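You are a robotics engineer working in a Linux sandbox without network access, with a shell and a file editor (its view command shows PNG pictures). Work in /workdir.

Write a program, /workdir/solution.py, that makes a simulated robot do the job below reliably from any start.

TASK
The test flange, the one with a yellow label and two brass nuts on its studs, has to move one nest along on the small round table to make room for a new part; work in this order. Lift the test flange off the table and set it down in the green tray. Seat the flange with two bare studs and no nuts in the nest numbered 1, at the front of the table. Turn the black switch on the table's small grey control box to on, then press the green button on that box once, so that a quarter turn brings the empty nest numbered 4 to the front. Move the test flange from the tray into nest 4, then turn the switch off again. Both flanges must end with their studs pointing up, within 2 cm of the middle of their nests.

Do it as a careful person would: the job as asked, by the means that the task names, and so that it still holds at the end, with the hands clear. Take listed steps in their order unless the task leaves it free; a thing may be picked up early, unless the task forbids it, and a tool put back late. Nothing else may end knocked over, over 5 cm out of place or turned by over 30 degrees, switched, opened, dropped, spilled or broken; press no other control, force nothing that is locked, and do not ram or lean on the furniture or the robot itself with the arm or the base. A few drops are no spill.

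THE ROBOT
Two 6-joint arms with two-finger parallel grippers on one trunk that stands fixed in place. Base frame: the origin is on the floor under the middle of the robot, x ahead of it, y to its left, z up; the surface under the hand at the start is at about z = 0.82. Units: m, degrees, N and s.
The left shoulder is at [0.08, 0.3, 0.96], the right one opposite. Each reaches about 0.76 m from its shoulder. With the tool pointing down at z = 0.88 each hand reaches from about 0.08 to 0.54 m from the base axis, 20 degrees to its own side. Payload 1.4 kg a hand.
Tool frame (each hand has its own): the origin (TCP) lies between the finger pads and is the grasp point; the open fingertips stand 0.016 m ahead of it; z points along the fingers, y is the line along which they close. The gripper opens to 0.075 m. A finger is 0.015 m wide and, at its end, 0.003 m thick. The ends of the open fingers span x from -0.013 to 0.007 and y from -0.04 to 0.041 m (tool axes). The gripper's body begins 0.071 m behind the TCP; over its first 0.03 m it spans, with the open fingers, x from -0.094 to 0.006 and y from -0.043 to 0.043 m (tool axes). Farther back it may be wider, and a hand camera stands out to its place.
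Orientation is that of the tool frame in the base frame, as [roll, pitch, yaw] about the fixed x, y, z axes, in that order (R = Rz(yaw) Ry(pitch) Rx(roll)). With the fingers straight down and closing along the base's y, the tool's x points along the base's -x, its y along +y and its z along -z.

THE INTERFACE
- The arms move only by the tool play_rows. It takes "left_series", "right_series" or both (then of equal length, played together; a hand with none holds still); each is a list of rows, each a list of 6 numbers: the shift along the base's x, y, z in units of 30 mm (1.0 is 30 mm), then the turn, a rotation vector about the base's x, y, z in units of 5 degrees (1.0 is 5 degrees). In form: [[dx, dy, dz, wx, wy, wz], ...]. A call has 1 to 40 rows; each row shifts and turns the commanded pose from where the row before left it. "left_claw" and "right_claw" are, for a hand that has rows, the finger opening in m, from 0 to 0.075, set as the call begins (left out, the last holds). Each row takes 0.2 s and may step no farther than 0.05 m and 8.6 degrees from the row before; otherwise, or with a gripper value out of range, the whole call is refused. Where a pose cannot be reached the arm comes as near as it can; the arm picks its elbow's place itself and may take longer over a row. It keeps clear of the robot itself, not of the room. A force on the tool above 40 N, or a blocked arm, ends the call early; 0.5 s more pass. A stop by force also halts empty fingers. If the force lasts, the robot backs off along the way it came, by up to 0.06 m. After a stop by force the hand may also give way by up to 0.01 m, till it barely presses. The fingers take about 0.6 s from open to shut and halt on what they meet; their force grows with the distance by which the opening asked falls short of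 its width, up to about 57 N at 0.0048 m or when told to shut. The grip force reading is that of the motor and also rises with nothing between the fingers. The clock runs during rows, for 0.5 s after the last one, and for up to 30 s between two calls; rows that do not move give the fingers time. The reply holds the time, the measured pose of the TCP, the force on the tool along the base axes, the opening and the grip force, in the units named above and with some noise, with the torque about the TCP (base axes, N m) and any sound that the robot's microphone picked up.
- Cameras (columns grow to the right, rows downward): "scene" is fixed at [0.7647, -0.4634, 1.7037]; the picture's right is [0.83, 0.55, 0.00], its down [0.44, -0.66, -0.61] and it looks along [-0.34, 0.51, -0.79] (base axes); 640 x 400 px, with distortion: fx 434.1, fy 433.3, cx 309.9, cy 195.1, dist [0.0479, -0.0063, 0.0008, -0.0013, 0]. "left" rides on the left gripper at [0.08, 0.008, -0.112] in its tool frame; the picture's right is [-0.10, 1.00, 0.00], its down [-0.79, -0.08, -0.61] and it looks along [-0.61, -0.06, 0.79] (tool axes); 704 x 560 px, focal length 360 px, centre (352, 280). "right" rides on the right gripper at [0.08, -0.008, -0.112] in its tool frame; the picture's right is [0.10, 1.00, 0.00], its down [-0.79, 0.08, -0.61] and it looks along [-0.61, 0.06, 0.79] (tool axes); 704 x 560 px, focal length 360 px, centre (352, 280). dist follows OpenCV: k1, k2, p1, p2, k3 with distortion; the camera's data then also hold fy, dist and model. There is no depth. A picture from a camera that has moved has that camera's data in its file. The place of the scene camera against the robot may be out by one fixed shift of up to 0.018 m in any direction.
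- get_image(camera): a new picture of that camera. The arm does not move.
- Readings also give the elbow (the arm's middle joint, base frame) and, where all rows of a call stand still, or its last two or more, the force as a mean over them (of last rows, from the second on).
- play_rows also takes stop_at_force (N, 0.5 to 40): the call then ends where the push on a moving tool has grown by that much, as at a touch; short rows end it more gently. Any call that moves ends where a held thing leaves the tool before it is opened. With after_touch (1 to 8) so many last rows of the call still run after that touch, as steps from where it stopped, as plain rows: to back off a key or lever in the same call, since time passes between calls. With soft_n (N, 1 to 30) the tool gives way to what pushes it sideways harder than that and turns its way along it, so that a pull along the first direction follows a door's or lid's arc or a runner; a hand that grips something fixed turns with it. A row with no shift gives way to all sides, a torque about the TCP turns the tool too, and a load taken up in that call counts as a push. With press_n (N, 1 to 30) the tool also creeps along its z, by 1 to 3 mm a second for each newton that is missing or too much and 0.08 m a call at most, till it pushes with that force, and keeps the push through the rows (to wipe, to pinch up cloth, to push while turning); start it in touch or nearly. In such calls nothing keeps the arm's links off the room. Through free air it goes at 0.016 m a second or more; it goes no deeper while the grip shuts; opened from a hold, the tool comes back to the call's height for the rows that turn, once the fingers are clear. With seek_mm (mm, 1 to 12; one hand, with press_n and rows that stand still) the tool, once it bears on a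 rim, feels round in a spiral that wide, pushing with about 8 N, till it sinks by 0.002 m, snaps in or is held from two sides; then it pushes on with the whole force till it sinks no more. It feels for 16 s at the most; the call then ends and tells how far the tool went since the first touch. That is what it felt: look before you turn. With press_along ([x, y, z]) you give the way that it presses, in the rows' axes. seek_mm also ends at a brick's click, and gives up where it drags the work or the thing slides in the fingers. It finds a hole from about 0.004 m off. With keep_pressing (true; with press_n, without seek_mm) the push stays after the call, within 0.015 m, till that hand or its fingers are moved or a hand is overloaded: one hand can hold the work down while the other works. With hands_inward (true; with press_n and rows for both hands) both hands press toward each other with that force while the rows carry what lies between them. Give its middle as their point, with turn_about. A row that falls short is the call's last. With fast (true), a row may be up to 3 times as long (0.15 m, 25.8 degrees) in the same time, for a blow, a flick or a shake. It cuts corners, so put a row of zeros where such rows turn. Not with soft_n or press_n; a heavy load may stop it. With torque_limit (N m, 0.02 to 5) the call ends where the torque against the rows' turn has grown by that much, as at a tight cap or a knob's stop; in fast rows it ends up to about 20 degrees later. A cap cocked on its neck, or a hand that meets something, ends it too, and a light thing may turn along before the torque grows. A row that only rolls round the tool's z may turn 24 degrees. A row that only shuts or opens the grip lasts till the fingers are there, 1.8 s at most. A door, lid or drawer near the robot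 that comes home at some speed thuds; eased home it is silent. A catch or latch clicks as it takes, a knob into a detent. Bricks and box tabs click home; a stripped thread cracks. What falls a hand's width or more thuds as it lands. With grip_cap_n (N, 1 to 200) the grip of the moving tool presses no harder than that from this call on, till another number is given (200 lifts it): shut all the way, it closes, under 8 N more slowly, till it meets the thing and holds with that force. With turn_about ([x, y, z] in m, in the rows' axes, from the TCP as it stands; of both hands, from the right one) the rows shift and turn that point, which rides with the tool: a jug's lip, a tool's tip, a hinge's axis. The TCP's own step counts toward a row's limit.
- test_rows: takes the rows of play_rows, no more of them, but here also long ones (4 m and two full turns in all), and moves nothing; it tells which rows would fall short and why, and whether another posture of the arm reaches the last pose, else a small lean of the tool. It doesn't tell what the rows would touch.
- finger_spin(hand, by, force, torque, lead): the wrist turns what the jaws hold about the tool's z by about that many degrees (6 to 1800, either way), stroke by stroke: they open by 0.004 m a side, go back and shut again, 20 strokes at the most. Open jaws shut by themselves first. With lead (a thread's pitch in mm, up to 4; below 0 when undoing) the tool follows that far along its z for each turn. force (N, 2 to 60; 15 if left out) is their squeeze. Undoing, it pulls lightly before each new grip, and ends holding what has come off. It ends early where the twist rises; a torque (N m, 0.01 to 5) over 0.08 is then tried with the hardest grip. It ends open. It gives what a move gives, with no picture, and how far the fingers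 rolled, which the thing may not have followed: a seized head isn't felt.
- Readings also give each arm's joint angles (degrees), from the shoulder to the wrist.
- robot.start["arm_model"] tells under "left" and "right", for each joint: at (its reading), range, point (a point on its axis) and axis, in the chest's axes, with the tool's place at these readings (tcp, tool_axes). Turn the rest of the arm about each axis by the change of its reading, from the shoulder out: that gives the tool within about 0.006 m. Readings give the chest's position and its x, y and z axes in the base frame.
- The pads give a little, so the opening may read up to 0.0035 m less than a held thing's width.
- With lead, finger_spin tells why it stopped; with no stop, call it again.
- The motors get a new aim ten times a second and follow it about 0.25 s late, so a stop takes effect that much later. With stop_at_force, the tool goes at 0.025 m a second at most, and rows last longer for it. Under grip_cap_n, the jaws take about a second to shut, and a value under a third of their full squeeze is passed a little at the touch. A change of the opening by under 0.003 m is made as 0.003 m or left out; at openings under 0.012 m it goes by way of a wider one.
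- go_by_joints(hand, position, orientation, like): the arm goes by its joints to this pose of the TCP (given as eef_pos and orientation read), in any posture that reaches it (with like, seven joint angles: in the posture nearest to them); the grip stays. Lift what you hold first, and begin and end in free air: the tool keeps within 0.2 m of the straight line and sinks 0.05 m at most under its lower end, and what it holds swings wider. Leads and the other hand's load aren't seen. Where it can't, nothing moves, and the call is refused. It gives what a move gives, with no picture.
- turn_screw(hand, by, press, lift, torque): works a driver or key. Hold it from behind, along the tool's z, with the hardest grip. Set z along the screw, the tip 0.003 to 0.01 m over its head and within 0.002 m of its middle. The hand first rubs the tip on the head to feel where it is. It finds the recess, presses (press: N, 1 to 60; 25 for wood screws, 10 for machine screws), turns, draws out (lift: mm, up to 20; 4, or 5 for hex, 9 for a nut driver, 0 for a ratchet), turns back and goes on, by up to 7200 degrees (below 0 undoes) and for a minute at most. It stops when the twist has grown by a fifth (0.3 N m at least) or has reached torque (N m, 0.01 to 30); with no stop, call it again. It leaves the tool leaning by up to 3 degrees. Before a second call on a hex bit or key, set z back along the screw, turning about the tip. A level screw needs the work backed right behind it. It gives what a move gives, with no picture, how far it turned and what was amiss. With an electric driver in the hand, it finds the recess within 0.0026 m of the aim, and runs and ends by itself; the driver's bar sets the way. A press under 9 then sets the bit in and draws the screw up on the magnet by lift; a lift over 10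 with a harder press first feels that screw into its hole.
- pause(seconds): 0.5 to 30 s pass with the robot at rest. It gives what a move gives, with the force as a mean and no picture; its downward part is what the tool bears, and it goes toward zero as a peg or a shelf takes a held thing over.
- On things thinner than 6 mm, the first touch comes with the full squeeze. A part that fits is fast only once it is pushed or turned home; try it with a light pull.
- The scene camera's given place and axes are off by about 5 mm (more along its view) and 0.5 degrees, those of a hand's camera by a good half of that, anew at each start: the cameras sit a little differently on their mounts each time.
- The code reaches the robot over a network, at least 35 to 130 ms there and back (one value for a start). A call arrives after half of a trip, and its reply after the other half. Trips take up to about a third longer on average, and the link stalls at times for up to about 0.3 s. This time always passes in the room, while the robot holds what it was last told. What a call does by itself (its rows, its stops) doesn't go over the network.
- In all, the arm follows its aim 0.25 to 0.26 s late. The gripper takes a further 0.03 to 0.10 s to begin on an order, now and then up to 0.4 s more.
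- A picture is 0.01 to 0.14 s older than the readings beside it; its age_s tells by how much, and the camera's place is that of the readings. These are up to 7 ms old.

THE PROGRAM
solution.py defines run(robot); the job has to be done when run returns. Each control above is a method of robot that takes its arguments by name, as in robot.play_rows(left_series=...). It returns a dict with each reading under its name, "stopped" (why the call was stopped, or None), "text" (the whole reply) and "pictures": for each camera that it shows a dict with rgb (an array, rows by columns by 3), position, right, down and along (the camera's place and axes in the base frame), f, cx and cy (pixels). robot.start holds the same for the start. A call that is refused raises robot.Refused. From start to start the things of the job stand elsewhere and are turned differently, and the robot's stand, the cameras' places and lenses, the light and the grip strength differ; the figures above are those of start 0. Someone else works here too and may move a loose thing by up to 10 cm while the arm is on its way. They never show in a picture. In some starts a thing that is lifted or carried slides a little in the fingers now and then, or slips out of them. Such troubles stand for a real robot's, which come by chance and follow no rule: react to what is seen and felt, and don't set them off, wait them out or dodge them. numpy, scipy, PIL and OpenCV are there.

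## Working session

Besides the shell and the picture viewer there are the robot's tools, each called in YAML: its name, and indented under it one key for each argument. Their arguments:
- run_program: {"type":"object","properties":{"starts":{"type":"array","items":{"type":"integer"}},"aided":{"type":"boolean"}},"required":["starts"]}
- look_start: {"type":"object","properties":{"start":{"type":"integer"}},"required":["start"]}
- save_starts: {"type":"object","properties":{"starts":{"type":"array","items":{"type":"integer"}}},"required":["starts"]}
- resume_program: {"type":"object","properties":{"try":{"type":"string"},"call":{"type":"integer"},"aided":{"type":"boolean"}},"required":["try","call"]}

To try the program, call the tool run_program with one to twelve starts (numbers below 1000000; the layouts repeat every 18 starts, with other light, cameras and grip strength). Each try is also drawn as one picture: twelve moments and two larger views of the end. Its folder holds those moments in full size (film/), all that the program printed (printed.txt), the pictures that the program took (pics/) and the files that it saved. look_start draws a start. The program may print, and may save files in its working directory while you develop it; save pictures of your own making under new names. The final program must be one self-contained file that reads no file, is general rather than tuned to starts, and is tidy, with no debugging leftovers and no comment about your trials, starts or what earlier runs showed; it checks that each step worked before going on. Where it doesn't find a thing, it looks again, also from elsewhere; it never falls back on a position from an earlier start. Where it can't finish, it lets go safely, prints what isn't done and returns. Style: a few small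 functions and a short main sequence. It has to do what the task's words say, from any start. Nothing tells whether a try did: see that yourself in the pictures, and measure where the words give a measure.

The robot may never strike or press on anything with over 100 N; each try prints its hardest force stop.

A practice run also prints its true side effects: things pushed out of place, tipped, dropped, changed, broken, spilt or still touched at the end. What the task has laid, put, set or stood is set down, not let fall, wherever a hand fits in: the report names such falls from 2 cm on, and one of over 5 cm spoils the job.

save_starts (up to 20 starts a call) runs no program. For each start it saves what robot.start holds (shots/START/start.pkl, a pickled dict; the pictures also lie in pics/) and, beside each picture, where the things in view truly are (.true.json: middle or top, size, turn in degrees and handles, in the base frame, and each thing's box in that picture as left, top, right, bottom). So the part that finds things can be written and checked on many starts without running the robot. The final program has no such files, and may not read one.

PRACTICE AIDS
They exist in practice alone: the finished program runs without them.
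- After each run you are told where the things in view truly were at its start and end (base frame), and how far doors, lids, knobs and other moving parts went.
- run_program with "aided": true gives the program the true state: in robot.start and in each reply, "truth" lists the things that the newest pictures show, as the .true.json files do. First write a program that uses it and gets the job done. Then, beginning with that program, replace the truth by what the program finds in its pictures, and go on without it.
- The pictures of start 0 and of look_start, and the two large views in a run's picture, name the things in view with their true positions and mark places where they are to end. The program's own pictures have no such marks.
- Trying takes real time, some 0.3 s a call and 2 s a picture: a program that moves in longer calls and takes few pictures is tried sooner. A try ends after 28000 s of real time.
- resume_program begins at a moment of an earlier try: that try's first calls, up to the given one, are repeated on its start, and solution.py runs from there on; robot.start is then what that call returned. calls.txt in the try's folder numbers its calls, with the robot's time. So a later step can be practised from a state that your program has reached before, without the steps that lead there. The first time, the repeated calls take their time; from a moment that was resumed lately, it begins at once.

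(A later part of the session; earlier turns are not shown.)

```bash
cd /workdir; ls runs/006_start17 runs/006_start17/film; cat runs/006_start15/printed.txt | grep -v '^$' | cut -c1-220 | head -210
```

```text
runs/006_start17:
calls.txt
film
film.png
log.pkl
pics
printed.txt
solution.py

runs/006_start17/film:
00_0s.png
01_26s.png
02_43s.png
03_55s.png
04_74s.png
05_95s.png
06_118s.png
07_144s.png
08_171s.png
09_191s.png
10_228s.png
11_265s.png
     table_model@0 span=250 [760.6 -14.8 887.6] yaw -0.2 tilt [-0.  0.] moved=[ 11. -15.  -0.] q=[0.72 0.72 0.72] shown=0.83
#1 l t=4 move<travel<sight_table to=[ 448  126 1020] h=-24 l=30 err=[-2.1 -0.6 -6.6] [0.2 1.2 0.2] op=74.9   
#2 picture left sight_table<find_table<survey
     table_model@2 span=55 [752.4 -50.5 880.4] yaw -5.0 tilt [ 0.6 -0.2] moved=[ -5. -37.  -8.] q=[0.64 0.64 0.64] shown=0.74
#3 r t=9 move<travel<sight_table to=[ 443 -143 1020] h=22 l=30 err=[ 1.9 -1.3 -6.1] [-0.3  0.8 -0.1] op=74.9   
#4 picture right sight_table<find_table<survey
     table_model@4 span=55 [772.4 -14.3 921.1] yaw 1.0 tilt [-4.9 -0.1] moved=[15. -1. 33.] q=[0.53 0.53 0.53] shown=0.72
     bias left [ 3.9 -0.1 -6.7] [-2.4 -0.6 -4.1]
     bias right [6.8 1.2 2.5] [-1.   4.5  2. ]
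     tray_model@0 span=70 [460.6  79.5 820.2] yaw 175.9 tilt [-0. -0.] moved=[ 20. -13.   0.] q=[0.66 0.66 0.66] shown=1.00
     box_model@0 span=250 [ 576.3 -244.8  859.8] yaw 0.5 tilt [-0. -0.] moved=[-24. -45.  -0.] q=[0.6  0.6  0.59] shown=1.00
     test@2 span=100 [736.8 -83.7 820.5] yaw 84.0 tilt [ 0.1 -0. ] moved=[104. -62.   1.] q=[0.33 0.33 0.32] shown=0.99
     test@2 span=100 [634.3 -25.8 887.5] yaw 91.2 tilt [ 0.2 -0.7] moved=[ 1. -4. -0.] q=[0.62 0.61 0.61] shown=0.74
     bare@0 span=220 [ 429.3 -116.7  820.2] yaw 93.6 tilt [0.2 0.2] moved=[-12. -96.   0.] q=[0.65 0.65 0.64] shown=1.00
     bare@0 span=220 [ 501.7 -125.   887.7] yaw 83.9 tilt [-0.1  0.2] moved=[  61. -104.   -0.] q=[0.47 0.47 0.46] shown=1.00
#5 r t=20 move<travel<park to=[ 330 -330 1020] h=-0 l=25 err=[ 1.7 -1.7  0.1] [-0.2 -0.2  0.1] op=74.9   
#6 l t=23 move<travel<pick_up to=[612  30 973] h=-23 l=46 err=[-0.3  2.5  0.5] [-0.1 -0.   0.3] op=40.0   
#7 picture left look_for<pick_up<transfer
     table_model@7 span=15 [762.8 -19.7 888.6] yaw -0.4 tilt [-0.1 -0. ] moved=[2. 2. 1.] q=[0.58] shown=0.94
     bias left [ 4.3 -3.3 -6.6] [-2.5 -0.6 -4.4]
     test@7 span=15 [631.2 -25.5 887.6] yaw 89.8 tilt [0.4 0.3] moved=[-3.  0.  0.] q=[0.72 0.72 0.71] shown=1.00
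#8 l t=24 move<travel<pick_up to=[621  26 957] h=-23 l=46 err=[-1.5 -0.5  4.7] [-0.1 -0.4  0.2] op=40.0   
#9 l t=26 move<pick_up<transfer to=[632  21 919] h=-23 l=46 err=[-1.6  0.   8.2] [-0.1 -0.5  0.3] op=40.0   
#10 l t=26 settle<pick_up<transfer to=[632  21 917] h=-23 l=46 err=[-0.6 -0.9 -0.2] [ 0.   0.1 -0. ] op=40.0   
#11 l t=28 fingers<pick_up<transfer to=[632  21 917] h=-23 l=46 err=[ 2.1  0.9 -0.5] [ 0.2 -0.2  0.3] op=8.3   
#12 l t=30 move<pick_up<transfer to=[617  28 962] h=-23 l=46 err=[  1.3   0.5 -11.2] [0.4 0.6 0.2] op=8.3   
#13 l t=33 move<travel<set_in_tray to=[435 119 950] h=14 l=46 err=[-0.1  2.5 -3.8] [ 0.3  1.2 -0.6] op=8.3   
#14 picture left set_in_tray<transfer<<module>
     tray_model@14 span=15 [450.2  74.  815.3] yaw 176.1 tilt [ 0.5 -0.1] moved=[-10.  -6.  -5.] q=[0.58 0.58 0.58] shown=0.52
#15 l t=36 move<set_in_tray<transfer to=[424 113 862] h=14 l=46 err=[-1.5 -0.2  2.3] [-0.   0.2 -0.2] op=8.3   
#16 l t=37 move<ease_down<set_in_tray to=[424 113 852] h=14 l=46 err=[ 0.1 -0.9  2.5] [-0.1  0.1 -0.2] op=8.3   
#17 l t=38 move<ease_down<set_in_tray to=[424 113 852] h=14 l=46 err=[ 0.6 -0.4 -2.4] [ 0.2 -0.5  0. ] op=8.3   
#18 l t=40 fingers<let_go<ease_down to=[424 113 852] h=14 l=46 err=[-1.1  0.9 -3.5] [ 0.3  0.3 -0.1] op=40.3   
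#19 l t=41 move<let_go<ease_down to=[424 113 922] h=14 l=46 err=[-0.5  1.7 -6.3] [ 0.4  0.7 -0.1] op=40.3   
#20 picture left look_for<transfer<<module>
     test@20 span=15 [446.2  76.3 820.3] yaw 125.6 tilt [ 2.2 -0.1] moved=[-5.  3. -3.] q=[0.72 0.72 0.71] shown=0.94
#21 l t=45 move<travel<park to=[ 330  330 1020] h=-0 l=25 err=[-0.9 -1.5 -2.3] [0.2 0.1 0.4] op=74.9   
#22 r t=48 move<travel<pick_up to=[ 432 -163  902] h=26 l=36 err=[ 1.2 -2.5  7.8] [ 0.3 -0.2 -0.6] op=40.0   
#23 picture right look_for<pick_up<transfer
     bare@23 span=15 [432.9 -99.7 826.2] yaw 91.4 tilt [ 0.  -2.8] moved=[ 4. 17.  6.] q=[0.06 0.06 0.05] shown=1.00
     bare@23 span=160 [ 385.1 -121.4  820.8] yaw 97.1 tilt [0.8 0.6] moved=[-44.  -5.   1.] q=[0.67 0.66 0.34] shown=0.78
     bare@23 span=160 [512.4  89.6 889.4] yaw 155.8 tilt [-0.1  0. ] moved=[ 83. 206.   1.] q=[0.3  0.27 0.26] shown=0.75
#24 r t=54 move<travel<pick_up to=[ 391 -167  903] h=29 l=35 err=[ 4.  -0.8  4.6] [ 0.3 -0.5 -0.7] op=40.0   
#25 picture right look_for<pick_up<transfer
     bare@25 span=15 [ 359.  -124.1  820.3] yaw 96.9 tilt [0.9 0.8] moved=[-26.  -3.  -0.] q=[0.66 0.66 0.66] shown=0.96
#26 r t=56 move<travel<pick_up to=[ 365 -169  902] h=23 l=35 err=[2.5 0.5 4.9] [ 0.1 -0.6 -0.1] op=40.0   
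#27 picture right look_for<pick_up<transfer
     bare@27 span=15 [ 357.5 -124.3  822. ] yaw 96.7 tilt [0.9 0.6] moved=[-1. -0.  2.] q=[0.75 0.74 0.74] shown=1.00
#28 r t=58 move<travel<pick_up to=[ 363 -170  889] h=24 l=35 err=[3.4 0.1 4. ] [ 0.  -0.3 -0.2] op=40.0   
#29 r t=60 move<pick_up<transfer to=[ 363 -170  851] h=24 l=35 err=[2.9 0.9 3.2] [ 0.1 -0.5 -0.1] op=40.0   
#30 r t=60 settle<pick_up<transfer to=[ 363 -170  849] h=24 l=35 err=[ 0.5 -0.5 -0.6] [-0.1  0.2 -0.1] op=40.0   
#31 r t=62 fingers<pick_up<transfer to=[ 363 -170  849] h=24 l=35 err=[ 0.3 -0.5 -0.8] [-0.1  0.4 -0.1] op=8.3   
#32 r t=65 move<pick_up<transfer to=[ 363 -170  960] h=24 l=35 err=[ 1.1 -0.6 -5.2] [-0.2  0.8  0. ] op=8.3   
#33 r t=68 move<travel<seat_in_nest to=[618 -74 954] h=17 l=36 err=[ 4.6  1.9 13.5] [ 0.8 -2.1  0.5] op=8.3   
#34 l t=71 move<travel<seat_in_nest to=[ 529  100 1000] h=-49 l=30 err=[0.5 1.3 6.5] [-0.4 -0.6  0.5] op=74.9   
#35 picture left seat_in_nest<transfer<<module>
#36 picture right seat_in_nest<transfer<<module>
     table_model@35 span=15 [763.9 -23.3 895.6] yaw 0.1 tilt [-0.8  1.2] moved=[ 3. -1.  8.] q=[0.65 0.65] shown=0.81
     bias left [ 5.6 -3.4 -5.4] [-2.4  0.9 -4. ]
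     bare@35 span=12 [606.5 -26.7 925.8] yaw 91.5 tilt [-4.7  2.1] moved=[-17.  -1. -16.] q=[0.4  0.32 0.3 ] shown=1.00
#37 r t=74 move<seat_in_nest<transfer to=[633 -68 928] h=17 l=36 err=[-5.5 -1.4 -1.6] [-0.4  0.9  0.3] op=8.3   
#38 r t=74 settle<seat_in_nest<transfer to=[633 -68 928] h=17 l=36 err=[-5.4 -1.3 -1.3] [-0.4  0.9  0.3] op=8.3   ['right hand out of reach, approached as far as the arm can: row 1 (row 1: the arm is stretched; short by 
#40 go_by_joints recover<settle<seat_in_nest None
#40 r t=76 settle<seat_in_nest<transfer to=[617 -74 941] h=17 l=35 err=[ -2.8  -0.9 -16.7] [-1.   2.2  0.1] op=8.3 EARLY  ['stops so far: 1, the hardest at 40 N']
#41 picture left seat_in_nest<transfer<<module>
#42 picture right seat_in_nest<transfer<<module>
     table_model@41 span=15 [761.8 -21.1 888.3] yaw -0.1 tilt [-0.1  0. ] moved=[1. 1. 0.] q=[0.63 0.63] shown=0.81
     bias left [ 5.4 -3.7 -5.3] [-2.3  0.9 -3.9]
     bare@41 span=12 [613.4 -33.9 905.1] yaw 89.7 tilt [1.  0.3] moved=[ 1. -5.  8.] q=[0.58 0.58 0.58] shown=1.00
#43 r t=79 move<seat_in_nest<transfer to=[632 -63 919] h=17 l=38 err=[2.5 0.2 3.3] [ 0.9 -0.6 -0.2] op=8.3   ['stops so far: 1, the hardest at 40 N']
#44 r t=79 settle<seat_in_nest<transfer to=[632 -63 919] h=17 l=38 err=[-0.8 -0.4  3.9] [ 0.2 -0.3 -0.3] op=8.3   ['stops so far: 1, the hardest at 40 N']
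#45 picture left seat_in_nest<transfer<<module>
#46 r t=80 move<ease_down<seat_in_nest to=[632 -63 910] h=17 l=38 err=[ 5.7  2.2 13. ] [ 1.4 -1.9 -0.1] op=8.3   ['stops so far: 1, the hardest at 40 N']
#47 r t=84 move<ease_down<seat_in_nest to=[632 -63 910] h=17 l=38 err=[4.  2.5 9.6] [ 1.5 -1.5  0.2] op=8.3   ['stops so far: 1, the hardest at 40 N']
#48 r t=85 fingers<let_go<ease_down to=[632 -63 910] h=17 l=38 err=[2.4 1.1 8.6] [ 1.  -1.   0.2] op=40.3   ['stops so far: 1, the hardest at 40 N']
#49 r t=87 move<let_go<ease_down to=[614 -70 980] h=17 l=38 err=[ 0.2 -0.3 -8.3] [0.1 0.6 0.2] op=40.3   ['stops so far: 1, the hardest at 40 N']
#50 picture left seat_in_nest<transfer<<module>
#51 picture right look_for<transfer<<module>
     table_model@51 span=15 [765.8 -16.7 895.9] yaw -0.7 tilt [-0.1 -0.2] moved=[5. 5. 8.] q=[0.58] shown=0.82
     bias right [16.1 -3.   4.3] [-1.2  4.7  1.5]
     bare@51 span=15 [634.2 -20.  887. ] yaw 91.5 tilt [-0.  -0.1] moved=[-3. -1. -1.] q=[0.73 0.73 0.73] shown=1.00
#52 l t=91 move<travel<park to=[ 330  330 1020] h=-0 l=25 err=[ 6.  -1.8  4.7] [ 0.4 -1.3  0.2] op=74.9   ['stops so far: 1, the hardest at 40 N']
#53 r t=94 move<travel<look_at_box to=[ 527 -269  960] h=4 l=30 err=[ 0.8 -0.4 -4.3] [ 0.   0.8 -0.3] op=74.9   ['stops so far: 1, the hardest at 40 N']
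#54 picture right look_at_box<set_switch<<module>
     box_model@54 span=25 [ 572.8 -251.7  855.4] yaw 0.0 tilt [0.6 0.3] moved=[-3. -7. -4.] q=[0.71 0.7  0.7 ] shown=1.00
     switch angle 42.0
#55 r t=98 move<travel<hover_at_box to=[ 571 -254  936] h=42 l=25 err=[-0.9 -1.5  0.2] [-0.3  0.3 -0.4] op=30.2   ['stops so far: 1, the hardest at 40 N']
#56 picture right hover_at_box<set_switch<<module>
     box_model@56 span=25 [ 579.1 -261.4  854.5] yaw 0.3 tilt [-0.5  2.7] moved=[  6. -10.  -1.] q=[0.79 0.79 0.79] shown=0.91
#57 r t=100 move<set_switch<<module> to=[ 577 -262  881] h=42 l=25 err=[-0.9  2.  -0. ] [ 0.4  0.4 -0.1] op=30.2   ['stops so far: 1, the hardest at 40 N']
#58 r t=101 settle<set_switch<<module> to=[ 577 -262  881] h=42 l=25 err=[-0.6  1.2  0.1] [ 0.4  0.4 -0.1] op=30.2   ['stops so far: 1, the hardest at 40 N']
#59 r t=102 fingers<set_switch<<module> to=[ 577 -262  881] h=42 l=25 err=[-1.5  1.9 -0.3] [ 0.6  0.5 -0. ] op=27.0   ['stops so far: 1, the hardest at 40 N']
#60 r t=108 move<set_switch<<module> to=[ 577 -258  880] h=-48 l=28 err=[-6.9 20.3  1.4] [5.3 1.2 2.1] op=9.4   ['heard: click', 'stops so far: 1, the hardest at 40 N']
#61 r t=109 fingers<set_switch<<module> to=[ 577 -258  880] h=-48 l=28 err=[-3.   3.4  3.6] [0.7 0.1 0.5] op=30.2   ['stops so far: 1, the hardest at 40 N']
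#62 r t=110 move<set_switch<<module> to=[ 577 -258  935] h=-48 l=28 err=[3.  3.1 5.7] [ 0.8 -1.3  0.3] op=30.2   ['stops so far: 1, the hardest at 40 N']
#63 r t=114 move<travel<look_at_box to=[ 529 -283  960] h=2 l=30 err=[ 2.4  0.  -1.4] [-0.1  0.  -0.2] op=74.9   ['stops so far: 1, the hardest at 40 N']
#64 picture right look_at_box<set_switch<<module>
     box_model@64 span=25 [ 572.4 -252.5  855.7] yaw -0.8 tilt [0.2 1.1] moved=[-7.  9.  1.] q=[0.72 0.72 0.72] shown=1.00
     switch angle -36.0
#65 r t=116 move<travel<hover_at_box to=[ 568 -313  937] h=5 l=30 err=[ 0.  -1.2  5.5] [-0.1 -0.8 -0.3] op=0.0   ['stops so far: 1, the hardest at 40 N']
#66 picture right hover_at_box<press_button<index_table
     box_model@66 span=25 [ 572.8 -254.2  854.5] yaw 0.1 tilt [0.5 0.4] moved=[ 0. -2. -1.] q=[0.79 0.79 0.78] shown=1.00
#67 r t=118 move<press_button<index_table to=[ 569 -315  885] h=6 l=29 err=[0.5 1.5 7. ] [-0.4 -0.7 -0.4] op=0.0   ['stops so far: 1, the hardest at 40 N']
#68 r t=119 settle<press_button<index_table to=[ 569 -315  885] h=6 l=29 err=[ 0.5 -0.7 -0.4] [-0.1 -0.1  0.1] op=0.0   ['stops so far: 1, the hardest at 40 N']
#69 r t=120 move<press_button<index_table to=[ 569 -315  880] h=6 l=29 err=[ 1.2 -0.4  3.7] [-0.1 -0.4  0.1] op=0.0   ['stops so far: 1, the hardest at 40 N']
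#70 r t=121 move<press_button<index_table to=[ 569 -315  876] h=6 l=29 err=[-1.1  0.2  1.2] [ 0.1  0.1 -0.1] op=0.0   ['heard: click', 'stops so far: 1, the hardest at 40 N']
#71 r t=123 move<press_button<index_table to=[ 569 -315  935] h=6 l=29 err=[ -1.   -0.  -11.2] [ 0.   0.9 -0.2] op=0.0   ['stops so far: 1, the hardest at 40 N']
#72 l t=127 move<travel<quarters_turned to=[ 461  116 1020] h=-25 l=30 err=[0.7 0.8 7.6] [-0.3 -1.1  0.9] op=74.9   ['stops so far: 1, the hardest at 40 N']
#73 picture left quarters_turned<index_table<<module>
     table_model@73 span=15 [756.  -24.9 877.2] yaw -0.7 tilt [ 1.2 -0.6] moved=[ -5.  -3. -11.] q=[0.69 0.69 0.69] shown=0.87
     bias left [ 3.8 -1.4 -8. ] [-2.5 -0.4 -4.3]
#74 r t=130 move<travel<park to=[ 330 -330 1020] h=-0 l=25 err=[ 1.3 -3.   1.6] [-0.1 -0.3  0. ] op=74.9   ['stops so far: 1, the hardest at 40 N']
#75 l t=134 move<travel<pick_up to=[421 114 906] h=12 l=44 err=[-0.5 -0.6 11.6] [-0.  -1.   0.3] op=40.0   ['stops so far: 1, the hardest at 40 N']
#76 picture left look_for<pick_up<transfer
     test@76 span=15 [444.3  77.2 821.4] yaw 125.3 tilt [ 2.4 -0.1] moved=[-2.  1.  1.] q=[0.72 0.72 0.72] shown=1.00
#77 l t=136 move<travel<pick_up to=[419 115 892] h=5 l=44 err=[-1.1 -0.3  6.8] [ 0.5 -0.6  0.6] op=40.0   ['stops so far: 1, the hardest at 40 N']
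#78 l t=137 move<pick_up<transfer to=[419 115 854] h=5 l=44 err=[ 1.5 -1.2  9.9] [ 0.1 -1.2  0.7] op=40.0   ['stops so far: 1, the hardest at 40 N']
#79 l t=138 settle<pick_up<transfer to=[419 115 852] h=5 l=44 err=[-0.7  0.7  0.7] [-0.2 -0.1  0.1] op=40.0   ['stops so far: 1, the hardest at 40 N']
#80 l t=139 fingers<pick_up<transfer to=[419 115 852] h=5 l=44 err=[-1.3  0.8 -0.3] [-0.1 -0.1  0.1] op=15.5   ['stops so far: 1, the hardest at 40 N']
#81 l t=140 fingers<let_go<pick_up to=[419 115 852] h=5 l=44 err=[-1.3  0.8 -0.3] [-0.1 -0.1  0.1] op=39.6   ['stops so far: 1, the hardest at 40 N']
#82 l t=142 move<let_go<pick_up to=[419 115 922] h=5 l=44 err=[-0.8  1.1  2.3] [0.4 0.1 0.2] op=39.6   ['stops so far: 1, the hardest at 40 N']
#83 l t=143 move<travel<pick_up to=[419 115 907] h=5 l=44 err=[ 1.5 -0.7 14.1] [-0.3 -1.1  0.3] op=39.6   ['stops so far: 1, the hardest at 40 N']
#84 picture left look_for<pick_up<transfer
     test@84 span=15 [445.7  78.1 821.5] yaw 125.3 tilt [ 1.9 -0.2] moved=[1. 1. 0.] q=[0.69 0.69 0.69] shown=0.97
#85 l t=145 move<travel<pick_up to=[420 115 892] h=5 l=44 err=[ 0.8 -0.3 10.6] [-0.2 -0.7  0.3] op=39.6   ['stops so far: 1, the hardest at 40 N']
#86 l t=146 move<pick_up<transfer to=[420 115 854] h=5 l=44 err=[ 0.9 -1.  11. ] [-0.2 -0.8  0.3] op=39.6   ['stops so far: 1, the hardest at 40 N']
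#87 l t=147 settle<pick_up<transfer to=[420 115 852] h=5 l=44 err=[ 0.3 -0.4 -0.6] [ 0.3 -0.2  0.3] op=39.6   ['stops so far: 1, the hardest at 40 N']
#88 l t=148 fingers<pick_up<transfer to=[420 115 852] h=5 l=44 err=[ 0.4 -0.  -1.3] [ 0.2 -0.2  0.3] op=15.8   ['stops so far: 1, the hardest at 40 N']
#89 l t=150 fingers<let_go<pick_up to=[420 115 852] h=5 l=44 err=[ 0.5  0.2 -1.3] [ 0.2 -0.2  0.4] op=40.0   ['stops so far: 1, the hardest at 40 N']
#90 l t=151 move<let_go<pick_up to=[420 115 922] h=5 l=44 err=[-1.3  1.1 -0. ] [0.7 0.2 0.3] op=40.0   ['stops so far: 1, the hardest at 40 N']
#91 l t=152 move<travel<pick_up to=[420 115 907] h=5 l=44 err=[ 1.   0.3 10.4] [-0.  -1.   0.4] op=40.0   ['stops so far: 1, the hardest at 40 N']
#92 picture left look_for<pick_up<transfer
     test@92 span=15 [446.   78.5 821.1] yaw 125.1 tilt [ 1.8 -0.2] moved=[ 0.  0. -0.] q=[0.71 0.71 0.71] shown=1.00
#93 l t=156 move<travel<pick_up to=[421 116 892] h=19 l=44 err=[ 0.7  0.8 10.2] [ 0.  -0.7  0.2] op=40.0   ['stops so far: 1, the hardest at 40 N']
#94 l t=157 move<pick_up<transfer to=[421 116 854] h=19 l=44 err=[2.3 0.3 9.4] [-0.  -0.8  0.3] op=40.0   ['stops so far: 1, the hardest at 40 N']
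#95 l t=158 settle<pick_up<transfer to=[421 116 852] h=19 l=44 err=[0.4 0.2 0.2] [ 0.3 -0.2  0.2] op=40.0   ['stops so far: 1, the hardest at 40 N']
#96 l t=159 fingers<pick_up<transfer to=[421 116 852] h=19 l=44 err=[ 1.3 -0.5 -0.1] [ 0.2 -0.3  0.3] op=8.3   ['stops so far: 1, the hardest at 40 N']
#97 l t=162 move<pick_up<transfer to=[421 116 960] h=19 l=44 err=[-2.1  0.9 -2. ] [0.9 0.7 0. ] op=8.3   ['stops so far: 1, the hardest at 40 N']
#98 l t=164 move<travel<seat_in_nest to=[623  29 957] h=-16 l=46 err=[-0.9 -2.2 12.6] [-0.6 -1.2  0.7] op=8.3   ['stops so far: 1, the hardest at 40 N']
#99 r t=168 move<travel<seat_in_nest to=[ 548 -157 1000] h=58 l=30 err=[-0.  -1.5  0.9] [-0.2 -0.4 -0.3] op=74.9   ['stops so far: 1, the hardest at 40 N']
#100 picture right seat_in_nest<transfer<<module>
#101 picture left seat_in_nest<transfer<<module>
     table_model@100 span=15 [766.9 -34.7 876.8] yaw 0.4 tilt [-1.3  3.6] moved=[  6. -13. -11.] q=[0.58] shown=0.85
     bias right [ 8.1  4.1 -0.4] [-3.4  2.3  3.7]
     test@100 span=12 [622.9 -20.6 939. ] yaw 90.8 tilt [-0.5  0. ] moved=[ 0. -2. -2.] q=[0.6 0.6 0.6] shown=1.00
#102 l t=170 move<seat_in_nest<transfer to=[634  25 933] h=-16 l=47 err=[-2.1 -1.1 12.2] [-0.1 -0.9  0.5] op=8.3   ['stops so far: 1, the hardest at 40 N']
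#103 l t=171 settle<seat_in_nest<transfer to=[634  25 933] h=-16 l=47 err=[-0.5  1.1 -6.5] [0.4 0.6 0.1] op=8.3   ['stops so far: 1, the hardest at 40 N']
#104 l t=172 settle<seat_in_nest<transfer to=[634  25 933] h=-16 l=47 err=[ 0.9 -0.4 -4.5] [ 0.1  0.2 -0.1] op=8.3   ['stops so far: 1, the hardest at 40 N']
#105 l t=172 settle<seat_in_nest<transfer to=[634  25 933] h=-16 l=47 err=[ 0.4  0.3 -3. ] [ 0.2  0.4 -0. ] op=8.3   ['stops so far: 1, the hardest at 40 N']
#106 picture right seat_in_nest<transfer<<module>
#107 picture left seat_in_nest<transfer<<module>
     table_model@106 span=15 [761.3 -22.  887.9] yaw -0.2 tilt [-0.  0.] moved=[ 0. -0. -0.] q=[0.56 0.56] shown=0.85
     bias right [ 8.   4.3 -0.4] [-3.4  2.3  3.8]
     test@106 span=12 [631.2 -21.9 897.6] yaw 87.0 tilt [-2.5 -1.2] moved=[-2. -1. -1.] q=[0.36 0.35 0.29] shown=1.00
#108 l t=174 move<seat_in_nest<transfer to=[634  25 928] h=-16 l=47 err=[-1.4  1.2 -7.1] [0.5 0.8 0.2] op=8.3   ['stops so far: 1, the hardest at 40 N']
#109 l t=175 settle<seat_in_nest<transfer to=[634  25 928] h=-16 l=47 err=[-0.5 -0.4 -1.4] [0.2 0.4 0.1] op=8.3   ['stops so far: 1, the hardest at 40 N']
#110 picture right seat_in_nest<transfer<<module>
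#111 l t=176 move<ease_down<seat_in_nest to=[634  25 919] h=-16 l=47 err=[0.3 0.4 0.5] [ 0.1 -0.4  0.3] op=8.3   ['stops so far: 1, the hardest at 40 N']
#112 l t=180 move<ease_down<seat_in_nest to=[634  25 919] h=-16 l=47 err=[-1.4  2.2 -0.1] [ 0.5 -0.2  0.6] op=8.3   ['stops so far: 1, the hardest at 40 N']
#113 l t=181 fingers<let_go<ease_down to=[634  25 919] h=-16 l=47 err=[-0.1  1.5  6. ] [ 0.2 -0.7  0.5] op=40.3   ['stops so far: 1, the hardest at 40 N']
#114 l t=183 move<let_go<ease_down to=[616  34 989] h=-16 l=47 err=[ 1.   0.9 -7.6] [0.7 0.3 0.5] op=40.3   ['stops so far: 1, the hardest at 40 N']
#115 picture right seat_in_nest<transfer<<module>
#116 picture left look_for<transfer<<module>
     table_model@116 span=15 [761.  -18.8 888.8] yaw -0.0 tilt [ 0.2 -0. ] moved=[-0.  3.  1.] q=[0.62] shown=0.94
     bias left [ 3.9 -4.  -6.5] [-2.4 -0.6 -4.2]
     test@116 span=15 [630.4 -20.5 887.9] yaw 90.4 tilt [0.5 0.3] moved=[-2. -1. -0.] q=[0.73 0.73 0.73] shown=1.00
#117 l t=188 move<travel<park to=[ 330  330 1020] h=-0 l=25 err=[2.1 2.  4.5] [ 0.3 -1.2  0.4] op=74.9   ['stops so far: 1, the hardest at 40 N']
#118 r t=191 move<travel<look_at_box to=[ 523 -277  960] h=3 l=30 err=[-2.   1.4 -4.2] [-0.2  0.7  0.8] op=74.9   ['stops so far: 1, the hardest at 40 N']
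#119 picture right look_at_box<set_switch<<module>
     box_model@119 span=25 [ 579.6 -241.8  867.1] yaw -2.0 tilt [-1.7 -1.9] moved=[ 7. 12. 13.] q=[0.68 0.68 0.68] shown=1.00
     switch angle -33.0
#120 r t=195 move<travel<hover_at_box to=[ 576 -241  948] h=-35 l=26 err=[-3.5 -0.9 -0.7] [0.1 0.6 0.3] op=30.6   ['stops so far: 1, the hardest at 40 N']
#121 picture right hover_at_box<set_switch<<module>
     box_model@121 span=25 [ 587.5 -232.3  865.4] yaw -1.2 tilt [-4.8 -3.1] moved=[ 8. 10. -2.] q=[0.76 0.76 0.76] shown=1.00
#122 r t=197 move<set_switch<<module> to=[ 583 -232  891] h=-34 l=29 err=[-2.9 -3.9 -7.6] [-0.6  1.2 -0.1] op=30.6   ['stops so far: 1, the hardest at 40 N']
#123 r t=198 settle<set_switch<<module> to=[ 583 -232  891] h=-34 l=29 err=[-2.  -2.5 -4.6] [-0.4  0.5 -0. ] op=30.6   ['stops so far: 1, the hardest at 40 N']
#124 r t=199 settle<set_switch<<module> to=[ 583 -232  891] h=-34 l=29 err=[-0.2  1.1  2.4] [ 0.5 -0.2 -0.1] op=30.6   ['stops so far: 1, the hardest at 40 N']
#125 r t=200 fingers<set_switch<<module> to=[ 583 -232  891] h=-34 l=29 err=[-3.7 -2.7  2.8] [-0.2  0.5 -0.8] op=9.0   ['stops so far: 1, the hardest at 40 N']
#126 r t=206 move<set_switch<<module> to=[ 583 -236  891] h=47 l=32 err=[-7.9 -9.2  0.4] [-0.3  1.5 -2.8] op=9.0   ['heard: click', 'stops so far: 1, the hardest at 40 N']
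#127 r t=207 fingers<set_switch<<module> to=[ 583 -236  891] h=47 l=32 err=[-4.2 -1.9  1.8] [-0.3  0.2 -0.9] op=29.9   ['stops so far: 1, the hardest at 40 N']
#128 r t=208 move<set_switch<<module> to=[ 583 -236  946] h=47 l=32 err=[-1.5 -3.1  0.3] [-0.3 -0.4 -0.7] op=29.9   ['stops so far: 1, the hardest at 40 N']
#129 r t=211 move<travel<look_at_box to=[ 537 -257  960] h=5 l=30 err=[-0.9 -0.9 -6.4] [-0.2  0.7  0.4] op=74.9   ['stops so far: 1, the hardest at 40 N']
#130 picture right look_at_box<set_switch<<module>
     box_model@130 span=25 [ 579.9 -238.7  865.7] yaw -0.7 tilt [-1.8 -3. ] moved=[-8. -6.  0.] q=[0.72 0.72 0.72] shown=1.00
     switch angle 42.0
#131 r t=214 move<travel<park to=[ 330 -330 1020] h=-0 l=25 err=[ 2.4 -0.8 -1.3] [-0.1 -0.2  0. ] op=74.9   ['stops so far: 1, the hardest at 40 N']
```

```bash
cd /workdir/dev; cat j1.py; cat vf.py; cat kin.py | head -60; for r in 006_start15 006_start2; do for h in left right; do echo == $r $h; python3 j1.py $r $h 2>&1 | tail -30; done; done
```

```text
import pickle,numpy as np,sys
from kin import *
np.set_printoptions(suppress=True,linewidth=220,formatter={'float':lambda x:f"{x:6.2f}"})
L,F=pickle.load(open(f'/workdir/runs/{sys.argv[1]}/log.pkl','rb'))
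hand=sys.argv[2]; K=Kin(L[0][2],hand); keep=[0,1,3,4,5,6]; qp=K.q0
for f in F:
    if f[0]!='play' or f[2]!=hand: continue
    _,i,_,aim,target,bias,load=f; r=L[i][2]
    q=np.radians(r[hand+'_joint angles'])[keep]; p,R,J,P=K.fk(q,True)
    Rr=Rot.from_euler('xyz',r[hand+'_orientation'],degrees=True).as_matrix(); pr=np.array(r[hand+'_eef_pos'])
    qc,_=K.ik(aim[:3,3]+p-pr,aim[:3,:3]@Rr.T@R,q)
    Fz=np.array(r[hand+'_ft_force']); M=np.array(r[hand+'_wrist_torque']); tau=J.T@np.r_[Fz,M]
    print(f"{i:3d} {L[i][3][:14]:14s} dq",np.degrees(q-qp),"off",np.degrees(qc-q),'tau',tau,'L' if load else ' ',np.round((p-pr)*1000,1)); qp=q
print(L[5][2]['text'])
# usage: vf.py run "idx list" cols scale [nocrop] -> overlays of the best fit of each flange search
exec(open('/workdir/dev/clean.py').read()); exec(open('/workdir/dev/devlib.py').read())
MODELS=dict(test=partial(flange_model,nuts=True),bare=partial(flange_model,nuts=False),table_model=table_model,tray_model=tray_model,box_model=box_model)
def load(run): return pickle.load(open(f'/workdir/runs/{run}/log.pkl','rb'))
def pic_of(L,idx,shape):
    P=L[idx][2]['pictures']; return next(p for p in P.values() if p['rgb'].shape==shape)
def view_of(L,f):
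    _,idx,name,T,free,guess,span,fits,shape=f
    v=View(pic_of(L,idx,shape),T); v.free=np.unpackbits(free)[:shape[0]*shape[1]].reshape(shape[:2]); return v
if __name__=='__main__':
    L,F=load(sys.argv[1]); idx=eval(sys.argv[2]); cols=int(sys.argv[3]); sc=float(sys.argv[4]); mode=sys.argv[5] if len(sys.argv)>5 else ''
    ims=[]
    for i in idx:
        fs=[f for f in F if f[0]=='fit' and f[1]==i]
        fl=[f for f in fs if f[2] in('test','bare')] or fs
        f=fl[0]; v=view_of(L,f); flip=f[8][0]>400
        im=draw(v,[(MODELS[f[2]],f[7][0][0])],scale=sc,crop='full' not in mode,flip=flip,margin=40)
        cv2.putText(im,f"{i} {f[2]} {f[7][0][1]:.2f}",(5,18),0,0.6,(0,255,255),2); ims.append(im)
    sheet(ims,cols,'/workdir/v/a.png')
import numpy as np
from scipy.spatial.transform import Rotation as Rot
def rv(v): return Rot.from_rotvec(v).as_matrix()
def logR(R): return Rot.from_matrix(R).as_rotvec()
def tool_R(heading, lean, roll=0.0):
    """fingers down, leaned outward by lean, toward heading (deg)"""
    return Rot.from_euler('ZY',[heading,180-lean],degrees=True).as_matrix() @ Rot.from_euler('z',roll,degrees=True).as_matrix()
class Kin:
    def __init__(s, start, hand):
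        m=start['arm_model'][hand]; keep=[0,1,3,4,5,6]
        s.c=np.array(start['chest position'])
        s.q0=np.radians(m['at'])[keep]; s.rng=np.radians(m['range'])[keep]
        s.p=np.array(m['point'])[keep]+s.c; s.a=np.array(m['axis'])[keep]; s.a/=np.linalg.norm(s.a,axis=1)[:,None]
        s.tcp=np.array(m['tcp'])+s.c; s.R0=Rot.from_matrix(np.array(m['tool_axes']).T).as_matrix()
    def fk(s,q,jac=False):
        R=np.eye(3); t=np.zeros(3); P=[];A=[]
        for i in range(6):
            P.append(R@s.p[i]+t); A.append(R@s.a[i])
            Ri=rv(s.a[i]*(q[i]-s.q0[i])); t=t+R@(s.p[i]-Ri@s.p[i]); R=R@Ri
        p=R@s.tcp+t
        if jac:
            A=np.array(A);P=np.array(P)
            return p,R@s.R0,np.vstack([np.cross(A,p-P).T,A.T]),P
        return p,R@s.R0
    def ik(s,p,R,q=None,n=80):
        q=s.q0.copy() if q is None else q.copy()
        W=np.array([1,1,1,.2,.2,.2])
        for _ in range(n):
            pp,RR,J,_=s.fk(q,True); e=np.r_[p-pp,logR(R@RR.T)]*W
            if np.abs(e).max()<1e-5: break
            J=J*W[:,None]; d=np.linalg.solve(J.T@J+1e-5*np.eye(6),J.T@e); d*=min(1,.3/np.abs(d).max())
            q=np.clip(q+d,s.rng[:,0],s.rng[:,1])
        return q,np.linalg.norm(e)
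== 006_start15 left
103 settle<seat_in dq [ -0.50   2.10  -0.60   0.00  -0.80  -0.50] off [ -0.30   0.02  -1.53  -2.10  -1.19   0.12] tau [ -0.01   4.34   4.57   3.52   0.13  -0.06] L [  0.40   0.30   0.40]
104 settle<seat_in dq [  0.10   0.30  -0.70   0.00   0.00   0.00] off [ -0.29  -0.57  -1.28  -1.96  -1.11   0.21] tau [ -0.20  -0.15  -1.46  -1.90   0.02   0.00] L [  0.10   0.10  -0.10]
105 settle<seat_in dq [ -0.10   0.20  -0.90   0.90  -0.10   0.00] off [ -0.24  -1.36  -0.23  -2.63  -1.07   0.26] tau [  0.46   3.59   3.13   2.06  -0.07  -0.02] L [  0.30   0.40   0.10]
108 move<seat_in_n dq [  0.10  -1.00   3.90  -2.40   0.20   0.10] off [ -0.02  -1.48  -0.97  -2.23  -0.54   0.31] tau [  0.17   1.12  -0.67  -1.53  -0.10  -0.02] L [  0.10  -0.20  -0.50]
109 settle<seat_in dq [  0.10   0.10  -1.30   0.60  -0.10   0.00] off [ -0.09  -1.90  -0.21  -2.99  -0.67   0.22] tau [ -0.14   1.81   0.44  -0.49   0.03  -0.11] L [ -0.10  -0.60   0.00]
111 move<ease_down dq [  0.00  -1.50   4.90  -4.00   0.40   0.00] off [ -0.06  -0.65  -1.47  -1.37  -0.73   0.34] tau [ -0.33  -0.37  -1.79  -1.99   0.08  -0.08] L [ -0.10  -0.40  -0.30]
112 move<ease_down dq [  0.00  -0.70   1.20  -0.30   0.40   0.00] off [ -0.09   0.98  -1.88   0.85  -0.88  -0.04] tau [  0.07   1.81   2.69   2.28   0.09  -0.08]   [  0.10  -0.30   0.50]
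113 fingers<let_go dq [  0.00   0.10  -1.20   0.60  -0.10   0.00] off [ -0.08   1.09  -1.02   0.48  -0.78  -0.06] tau [  0.12   1.10   1.67   1.47   0.00  -0.07]   [  0.10  -0.50  -0.00]
114 move<let_go<ea dq [  0.00  -2.00  -9.80  13.00   0.00   0.00] off [ -0.07  -0.29  -0.97   0.71  -0.74  -0.05] tau [  0.40   0.95   0.44  -0.03  -0.12   0.00]   [  0.10  -0.10  -0.50]
117 move<travel<pa dq [-35.20 -68.40  76.70  12.60 -11.10 -14.70] off [  0.24   0.49   0.39   0.39  -0.22  -0.11] tau [  0.24  -0.32  -1.01  -0.73  -0.13   0.07]   [ -0.10  -0.20   0.50]
time_s: 20.0
left_eef_pos: [0.4463, 0.125, 1.0146]
left_orientation: [-179.6, 29.0, 156.2]
left_ft_force: [0.5, 0.5, -0.9]
left_wrist_torque: [-0.04, 0.02, -0.01]
left_opening: 0.0749
left_finger_force: 0.0
left_joint angles: [24.2, 16.7, 0.0, 79.4, 54.8, 89.8, 0.4]
left_elbow: [0.148, 0.261, 1.213]
right_eef_pos: [0.3364, -0.3327, 1.0257]
right_orientation: [-177.7, 29.7, -177.5]
right_ft_force: [2.6, -1.0, 2.8]
right_wrist_torque: [-0.04, -0.02, -0.03]
right_opening: 0.0749
right_finger_force: 0.1
right_joint angles: [-6.8, -15.7, 0.0, 109.9, 56.2, 87.7, -8.1]
right_elbow: [0.0092, -0.2938, 1.2137]
right joints allow a turn about the tool's z of: [130.0, -110.0]
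chest position: [0.0001, -0.0001, 0.96]
chest axes: [[1.0, 0.0, 0.0], [0.0, 1.0, 0.0], [0.0, 0.0, 1.0]]
== 006_start15 right
120 move<travel<ho dq [  4.90  26.10 -42.70  28.20  16.40  41.20] off [  0.11   0.64  -1.21   0.07   0.30   0.34] tau [ -0.10  -0.01  -0.42  -0.53   0.03  -0.01]   [ -0.20  -0.40  -0.40]
122 move<set_switc dq [  0.50  -3.00  20.40 -20.00  -0.10   0.20] off [  0.27  -0.67  -0.29  -0.25  -0.27   0.28] tau [  0.44  -0.80  -1.99  -1.71  -0.14   0.22]   [  0.30  -0.00   0.10]
123 settle<set_swi dq [  0.10  -0.70   0.70  -0.70   0.00   0.10] off [  0.41  -0.67  -1.21   0.17  -0.48   0.52] tau [ -0.32   1.08   0.29  -0.34  -0.03   0.05]   [  0.10  -0.40   0.20]
124 settle<set_swi dq [  0.10  -0.40  -0.80   0.50  -0.70   0.30] off [  0.44  -0.32  -1.27   0.03  -0.06   0.27] tau [  0.02  -0.03  -1.65  -1.73  -0.06   0.15]   [  0.00  -0.50   0.30]
125 fingers<set_sw dq [ -0.10   0.00  -0.10   1.10   0.80   0.50] off [  0.56  -0.18  -1.27  -1.03  -0.83  -0.11] tau [  0.10  -0.56  -1.53  -1.49  -0.19   0.33]   [  0.20  -0.30  -0.40]
126 move<set_switc dq [ -6.00  -5.60  11.40 -11.00 -37.60 -77.80] off [  0.73   1.19  -1.54  -0.57  -1.12  -1.78] tau [ -1.00   0.68   1.62   1.56   0.03   0.46]   [ -0.10   0.20  -0.60]
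127 fingers<set_sw dq [  0.70   0.00   0.00  -1.00  -0.50  -1.20] off [  0.01   1.14  -1.47   0.36  -0.68  -0.68] tau [  0.02   0.62   1.26   0.98   0.03   0.17]   [ -0.00   0.10  -0.50]
128 move<set_switc dq [ -0.20  -0.60 -11.20  11.30  -0.10  -0.30] off [  0.18   1.04  -1.79   1.16  -0.54  -0.29] tau [  0.16   1.02   1.45   0.98   0.01   0.11]   [ -0.10  -0.30   0.50]
129 move<travel<lo dq [  2.00 -11.90  17.00  -7.00  21.80  37.10] off [  0.11  -0.47  -0.52   0.31   0.19   0.49] tau [  0.16  -0.46  -1.54  -1.22  -0.10  -0.05]   [  0.10   0.20   0.30]
131 move<travel<pa dq [-11.30 -41.50  31.00  14.40  -2.70  -5.10] off [  0.10  -0.31  -0.12   0.61   0.01   0.17] tau [ -0.24  -0.18  -1.67  -1.37   0.17  -0.08]   [ -0.10   0.10   0.20]
time_s: 20.0
left_eef_pos: [0.4463, 0.125, 1.0146]
left_orientation: [-179.6, 29.0, 156.2]
left_ft_force: [0.5, 0.5, -0.9]
left_wrist_torque: [-0.04, 0.02, -0.01]
left_opening: 0.0749
left_finger_force: 0.0
left_joint angles: [24.2, 16.7, 0.0, 79.4, 54.8, 89.8, 0.4]
left_elbow: [0.148, 0.261, 1.213]
right_eef_pos: [0.3364, -0.3327, 1.0257]
right_orientation: [-177.7, 29.7, -177.5]
right_ft_force: [2.6, -1.0, 2.8]
right_wrist_torque: [-0.04, -0.02, -0.03]
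right_opening: 0.0749
right_finger_force: 0.1
right_joint angles: [-6.8, -15.7, 0.0, 109.9, 56.2, 87.7, -8.1]
right_elbow: [0.0092, -0.2938, 1.2137]
right joints allow a turn about the tool's z of: [130.0, -110.0]
chest position: [0.0001, -0.0001, 0.96]
chest axes: [[1.0, 0.0, 0.0], [0.0, 1.0, 0.0], [0.0, 0.0, 1.0]]
== 006_start2 left
 86 settle<seat_in dq [  0.00   0.00  -2.40   1.20   0.00  -0.10] off [  0.37  -1.85  -0.57  -2.24  -0.02   0.25] tau [ -0.19   2.76   2.31   1.27   0.10  -0.05] L [ -0.00  -0.20   0.10]
 87 settle<seat_in dq [  0.20  -0.20   3.80  -2.40   0.40   0.00] off [  0.21  -2.20  -0.56  -2.26  -0.31   0.41] tau [ -0.14   0.19  -1.77  -2.13  -0.02   0.02] L [  0.10   0.10  -0.10]
 88 settle<seat_in dq [  0.00   0.00  -2.50   1.90  -0.10   0.10] off [  0.08  -1.85  -0.71  -2.11  -0.53   0.60] tau [ -0.66   2.63   2.27   1.29   0.23  -0.15] L [ -0.50  -0.20  -0.60]
 91 move<seat_in_n dq [ -0.70   6.00 -10.70   7.50  -2.70  -0.10] off [ -0.24   0.21  -2.98  -0.34  -0.31   0.42] tau [  0.02   2.70   3.18   2.66   0.14  -0.12] L [  0.40   0.20   0.30]
 92 settle<seat_in dq [ -0.30   1.00  -2.10   1.60   0.00   0.00] off [ -0.16   0.84  -3.99   0.09  -0.34   0.38] tau [  0.24   2.87   3.53   3.14   0.07  -0.14] L [ -0.10   0.00  -0.30]
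 94 move<ease_down dq [  0.10  -1.20   5.10  -4.60   0.00   0.00] off [  0.01  -0.50  -2.07  -0.12  -0.31   0.45] tau [  0.04  -1.13  -2.94  -3.18  -0.09   0.12] L [ -0.20  -0.10  -0.50]
 95 move<ease_down dq [  0.00   0.20  -0.40   1.00   0.00  -0.20] off [ -0.02   0.29  -0.96   0.50   0.01   0.15] tau [ -0.64   2.15   2.96   2.59   0.26  -0.16]   [  0.30   0.00  -0.30]
 96 fingers<let_go dq [  0.10   0.00   0.00   0.00   0.00   0.00] off [ -0.05   0.41  -1.19   0.71   0.04   0.22] tau [  0.82   0.15   0.11   0.04  -0.24   0.05]   [ -0.10  -0.60  -0.60]
 97 move<let_go<ea dq [  0.00  -5.80  -3.40  10.00   0.00   0.00] off [ -0.00  -0.69  -1.06   0.87   0.03   0.28] tau [ -0.11   0.43  -0.50  -1.04  -0.02   0.05]   [ -0.30  -0.50  -0.50]
100 move<travel<pa dq [-30.50 -65.70  74.10   6.60 -11.00 -15.60] off [ -0.43  -0.42   0.31   0.54  -0.14  -0.38] tau [  0.29  -0.15  -0.45  -0.37  -0.14   0.05]   [  0.10  -0.20  -0.50]
time_s: 19.3
left_eef_pos: [0.4361, 0.1556, 1.0154]
left_orientation: [-179.8, 28.9, 159.1]
left_ft_force: [2.2, -0.3, 0.7]
left_wrist_torque: [0.01, 0.07, 0.0]
left_opening: 0.075
left_finger_force: 0.0
left_joint angles: [21.0, 11.9, 0.0, 85.3, 53.9, 89.9, 0.0]
left_elbow: [0.1301, 0.2729, 1.218]
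right_eef_pos: [0.3416, -0.3274, 1.0254]
right_orientation: [179.4, 29.1, -177.3]
right_ft_force: [3.0, -0.3, 2.0]
right_wrist_torque: [0.0, -0.03, -0.08]
right_opening: 0.075
right_finger_force: 0.1
right_joint angles: [-7.4, -13.7, 0.0, 108.2, 57.0, 84.6, -8.8]
right_elbow: [0.0181, -0.2942, 1.216]
right joints allow a turn about the tool's z of: [130.0, -110.0]
chest position: [-0.0, -0.0002, 0.9598]
chest axes: [[1.0, 0.0, 0.0], [0.0, 1.0, 0.0], [0.0, 0.0, 1.0]]
== 006_start2 right
107 settle<set_swi dq [  0.20   1.30  -0.10   0.00   0.30   0.10] off [  0.13   2.08  -2.73   1.73   0.01   0.35] tau [  0.23  -1.65  -1.91  -1.26  -0.05   0.16]   [  0.00  -0.40  -0.30]
108 settle<set_swi dq [ -0.10   0.00   0.00   0.00  -0.10   0.00] off [  0.07   1.79  -2.88   2.21   0.16   0.43] tau [  0.23  -0.60  -0.59  -0.32  -0.07   0.05]   [ -0.00  -0.60  -0.50]
109 settle<set_swi dq [  0.00  -0.10   0.00   0.10   0.10   0.30] off [  0.02   1.49  -3.47   3.05   0.22   0.22] tau [  0.20   0.32  -0.00  -0.21  -0.11   0.02]   [ -0.10  -0.50   0.10]
110 settle<set_swi dq [  0.00   0.00  -1.00   1.80   0.00  -0.10] off [  0.06   1.50  -3.01   1.87   0.27   0.05] tau [ -0.35   0.92   1.84   1.67   0.07  -0.23]   [ -0.00   0.40  -0.40]
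111 fingers<set_sw dq [  0.00  -0.30   0.50   0.10   0.50   0.30] off [  0.04   1.59  -3.20   1.61  -0.17  -0.18] tau [ -0.05  -1.63  -1.99  -1.60  -0.07   0.35]   [ -0.20   0.00   0.00]
112 move<set_switc dq [ -6.60  -8.20  16.00 -16.20 -37.90 -84.50] off [  1.06   1.77  -1.97  -0.49  -3.98  -0.04] tau [ -1.49  -1.11   0.22   1.12   0.63   0.12]   [  0.60  -0.30  -0.40]
113 fingers<set_sw dq [  0.70   0.00   0.00  -1.20  -3.00  -0.10] off [  0.44   1.73  -1.86   0.68  -0.96   0.03] tau [ -0.12  -0.09   0.55   0.66   0.11   0.15]   [  0.10   0.30  -0.60]
114 move<set_switc dq [  0.00   0.10 -11.90  11.60  -1.00  -0.10] off [  0.37   1.95  -3.06   1.96   0.03   0.10] tau [ -0.02   1.46   2.33   1.83   0.13   0.22]   [ -0.00  -0.40  -0.60]
115 move<travel<lo dq [  2.20 -17.40  25.70 -13.60  21.90  31.50] off [  0.51  -0.12  -0.82   0.31   0.86   0.43] tau [ -0.19  -0.40  -1.54  -1.24   0.04  -0.06]   [ -0.10   0.10  -0.10]
117 move<travel<pa dq [-17.70 -40.30  29.00  15.30  -2.70  -5.70] off [  0.27   0.14  -0.48   0.79   0.30   0.12] tau [  0.11  -0.01  -0.77  -0.70  -0.07   0.03]   [ -0.20  -0.40  -0.20]
time_s: 19.3
left_eef_pos: [0.4361, 0.1556, 1.0154]
left_orientation: [-179.8, 28.9, 159.1]
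left_ft_force: [2.2, -0.3, 0.7]
left_wrist_torque: [0.01, 0.07, 0.0]
left_opening: 0.075
left_finger_force: 0.0
left_joint angles: [21.0, 11.9, 0.0, 85.3, 53.9, 89.9, 0.0]
left_elbow: [0.1301, 0.2729, 1.218]
right_eef_pos: [0.3416, -0.3274, 1.0254]
right_orientation: [179.4, 29.1, -177.3]
right_ft_force: [3.0, -0.3, 2.0]
right_wrist_torque: [0.0, -0.03, -0.08]
right_opening: 0.075
right_finger_force: 0.1
right_joint angles: [-7.4, -13.7, 0.0, 108.2, 57.0, 84.6, -8.8]
right_elbow: [0.0181, -0.2942, 1.216]
right joints allow a turn about the tool's z of: [130.0, -110.0]
chest position: [-0.0, -0.0002, 0.9598]
chest axes: [[1.0, 0.0, 0.0], [0.0, 1.0, 0.0], [0.0, 0.0, 1.0]]
```

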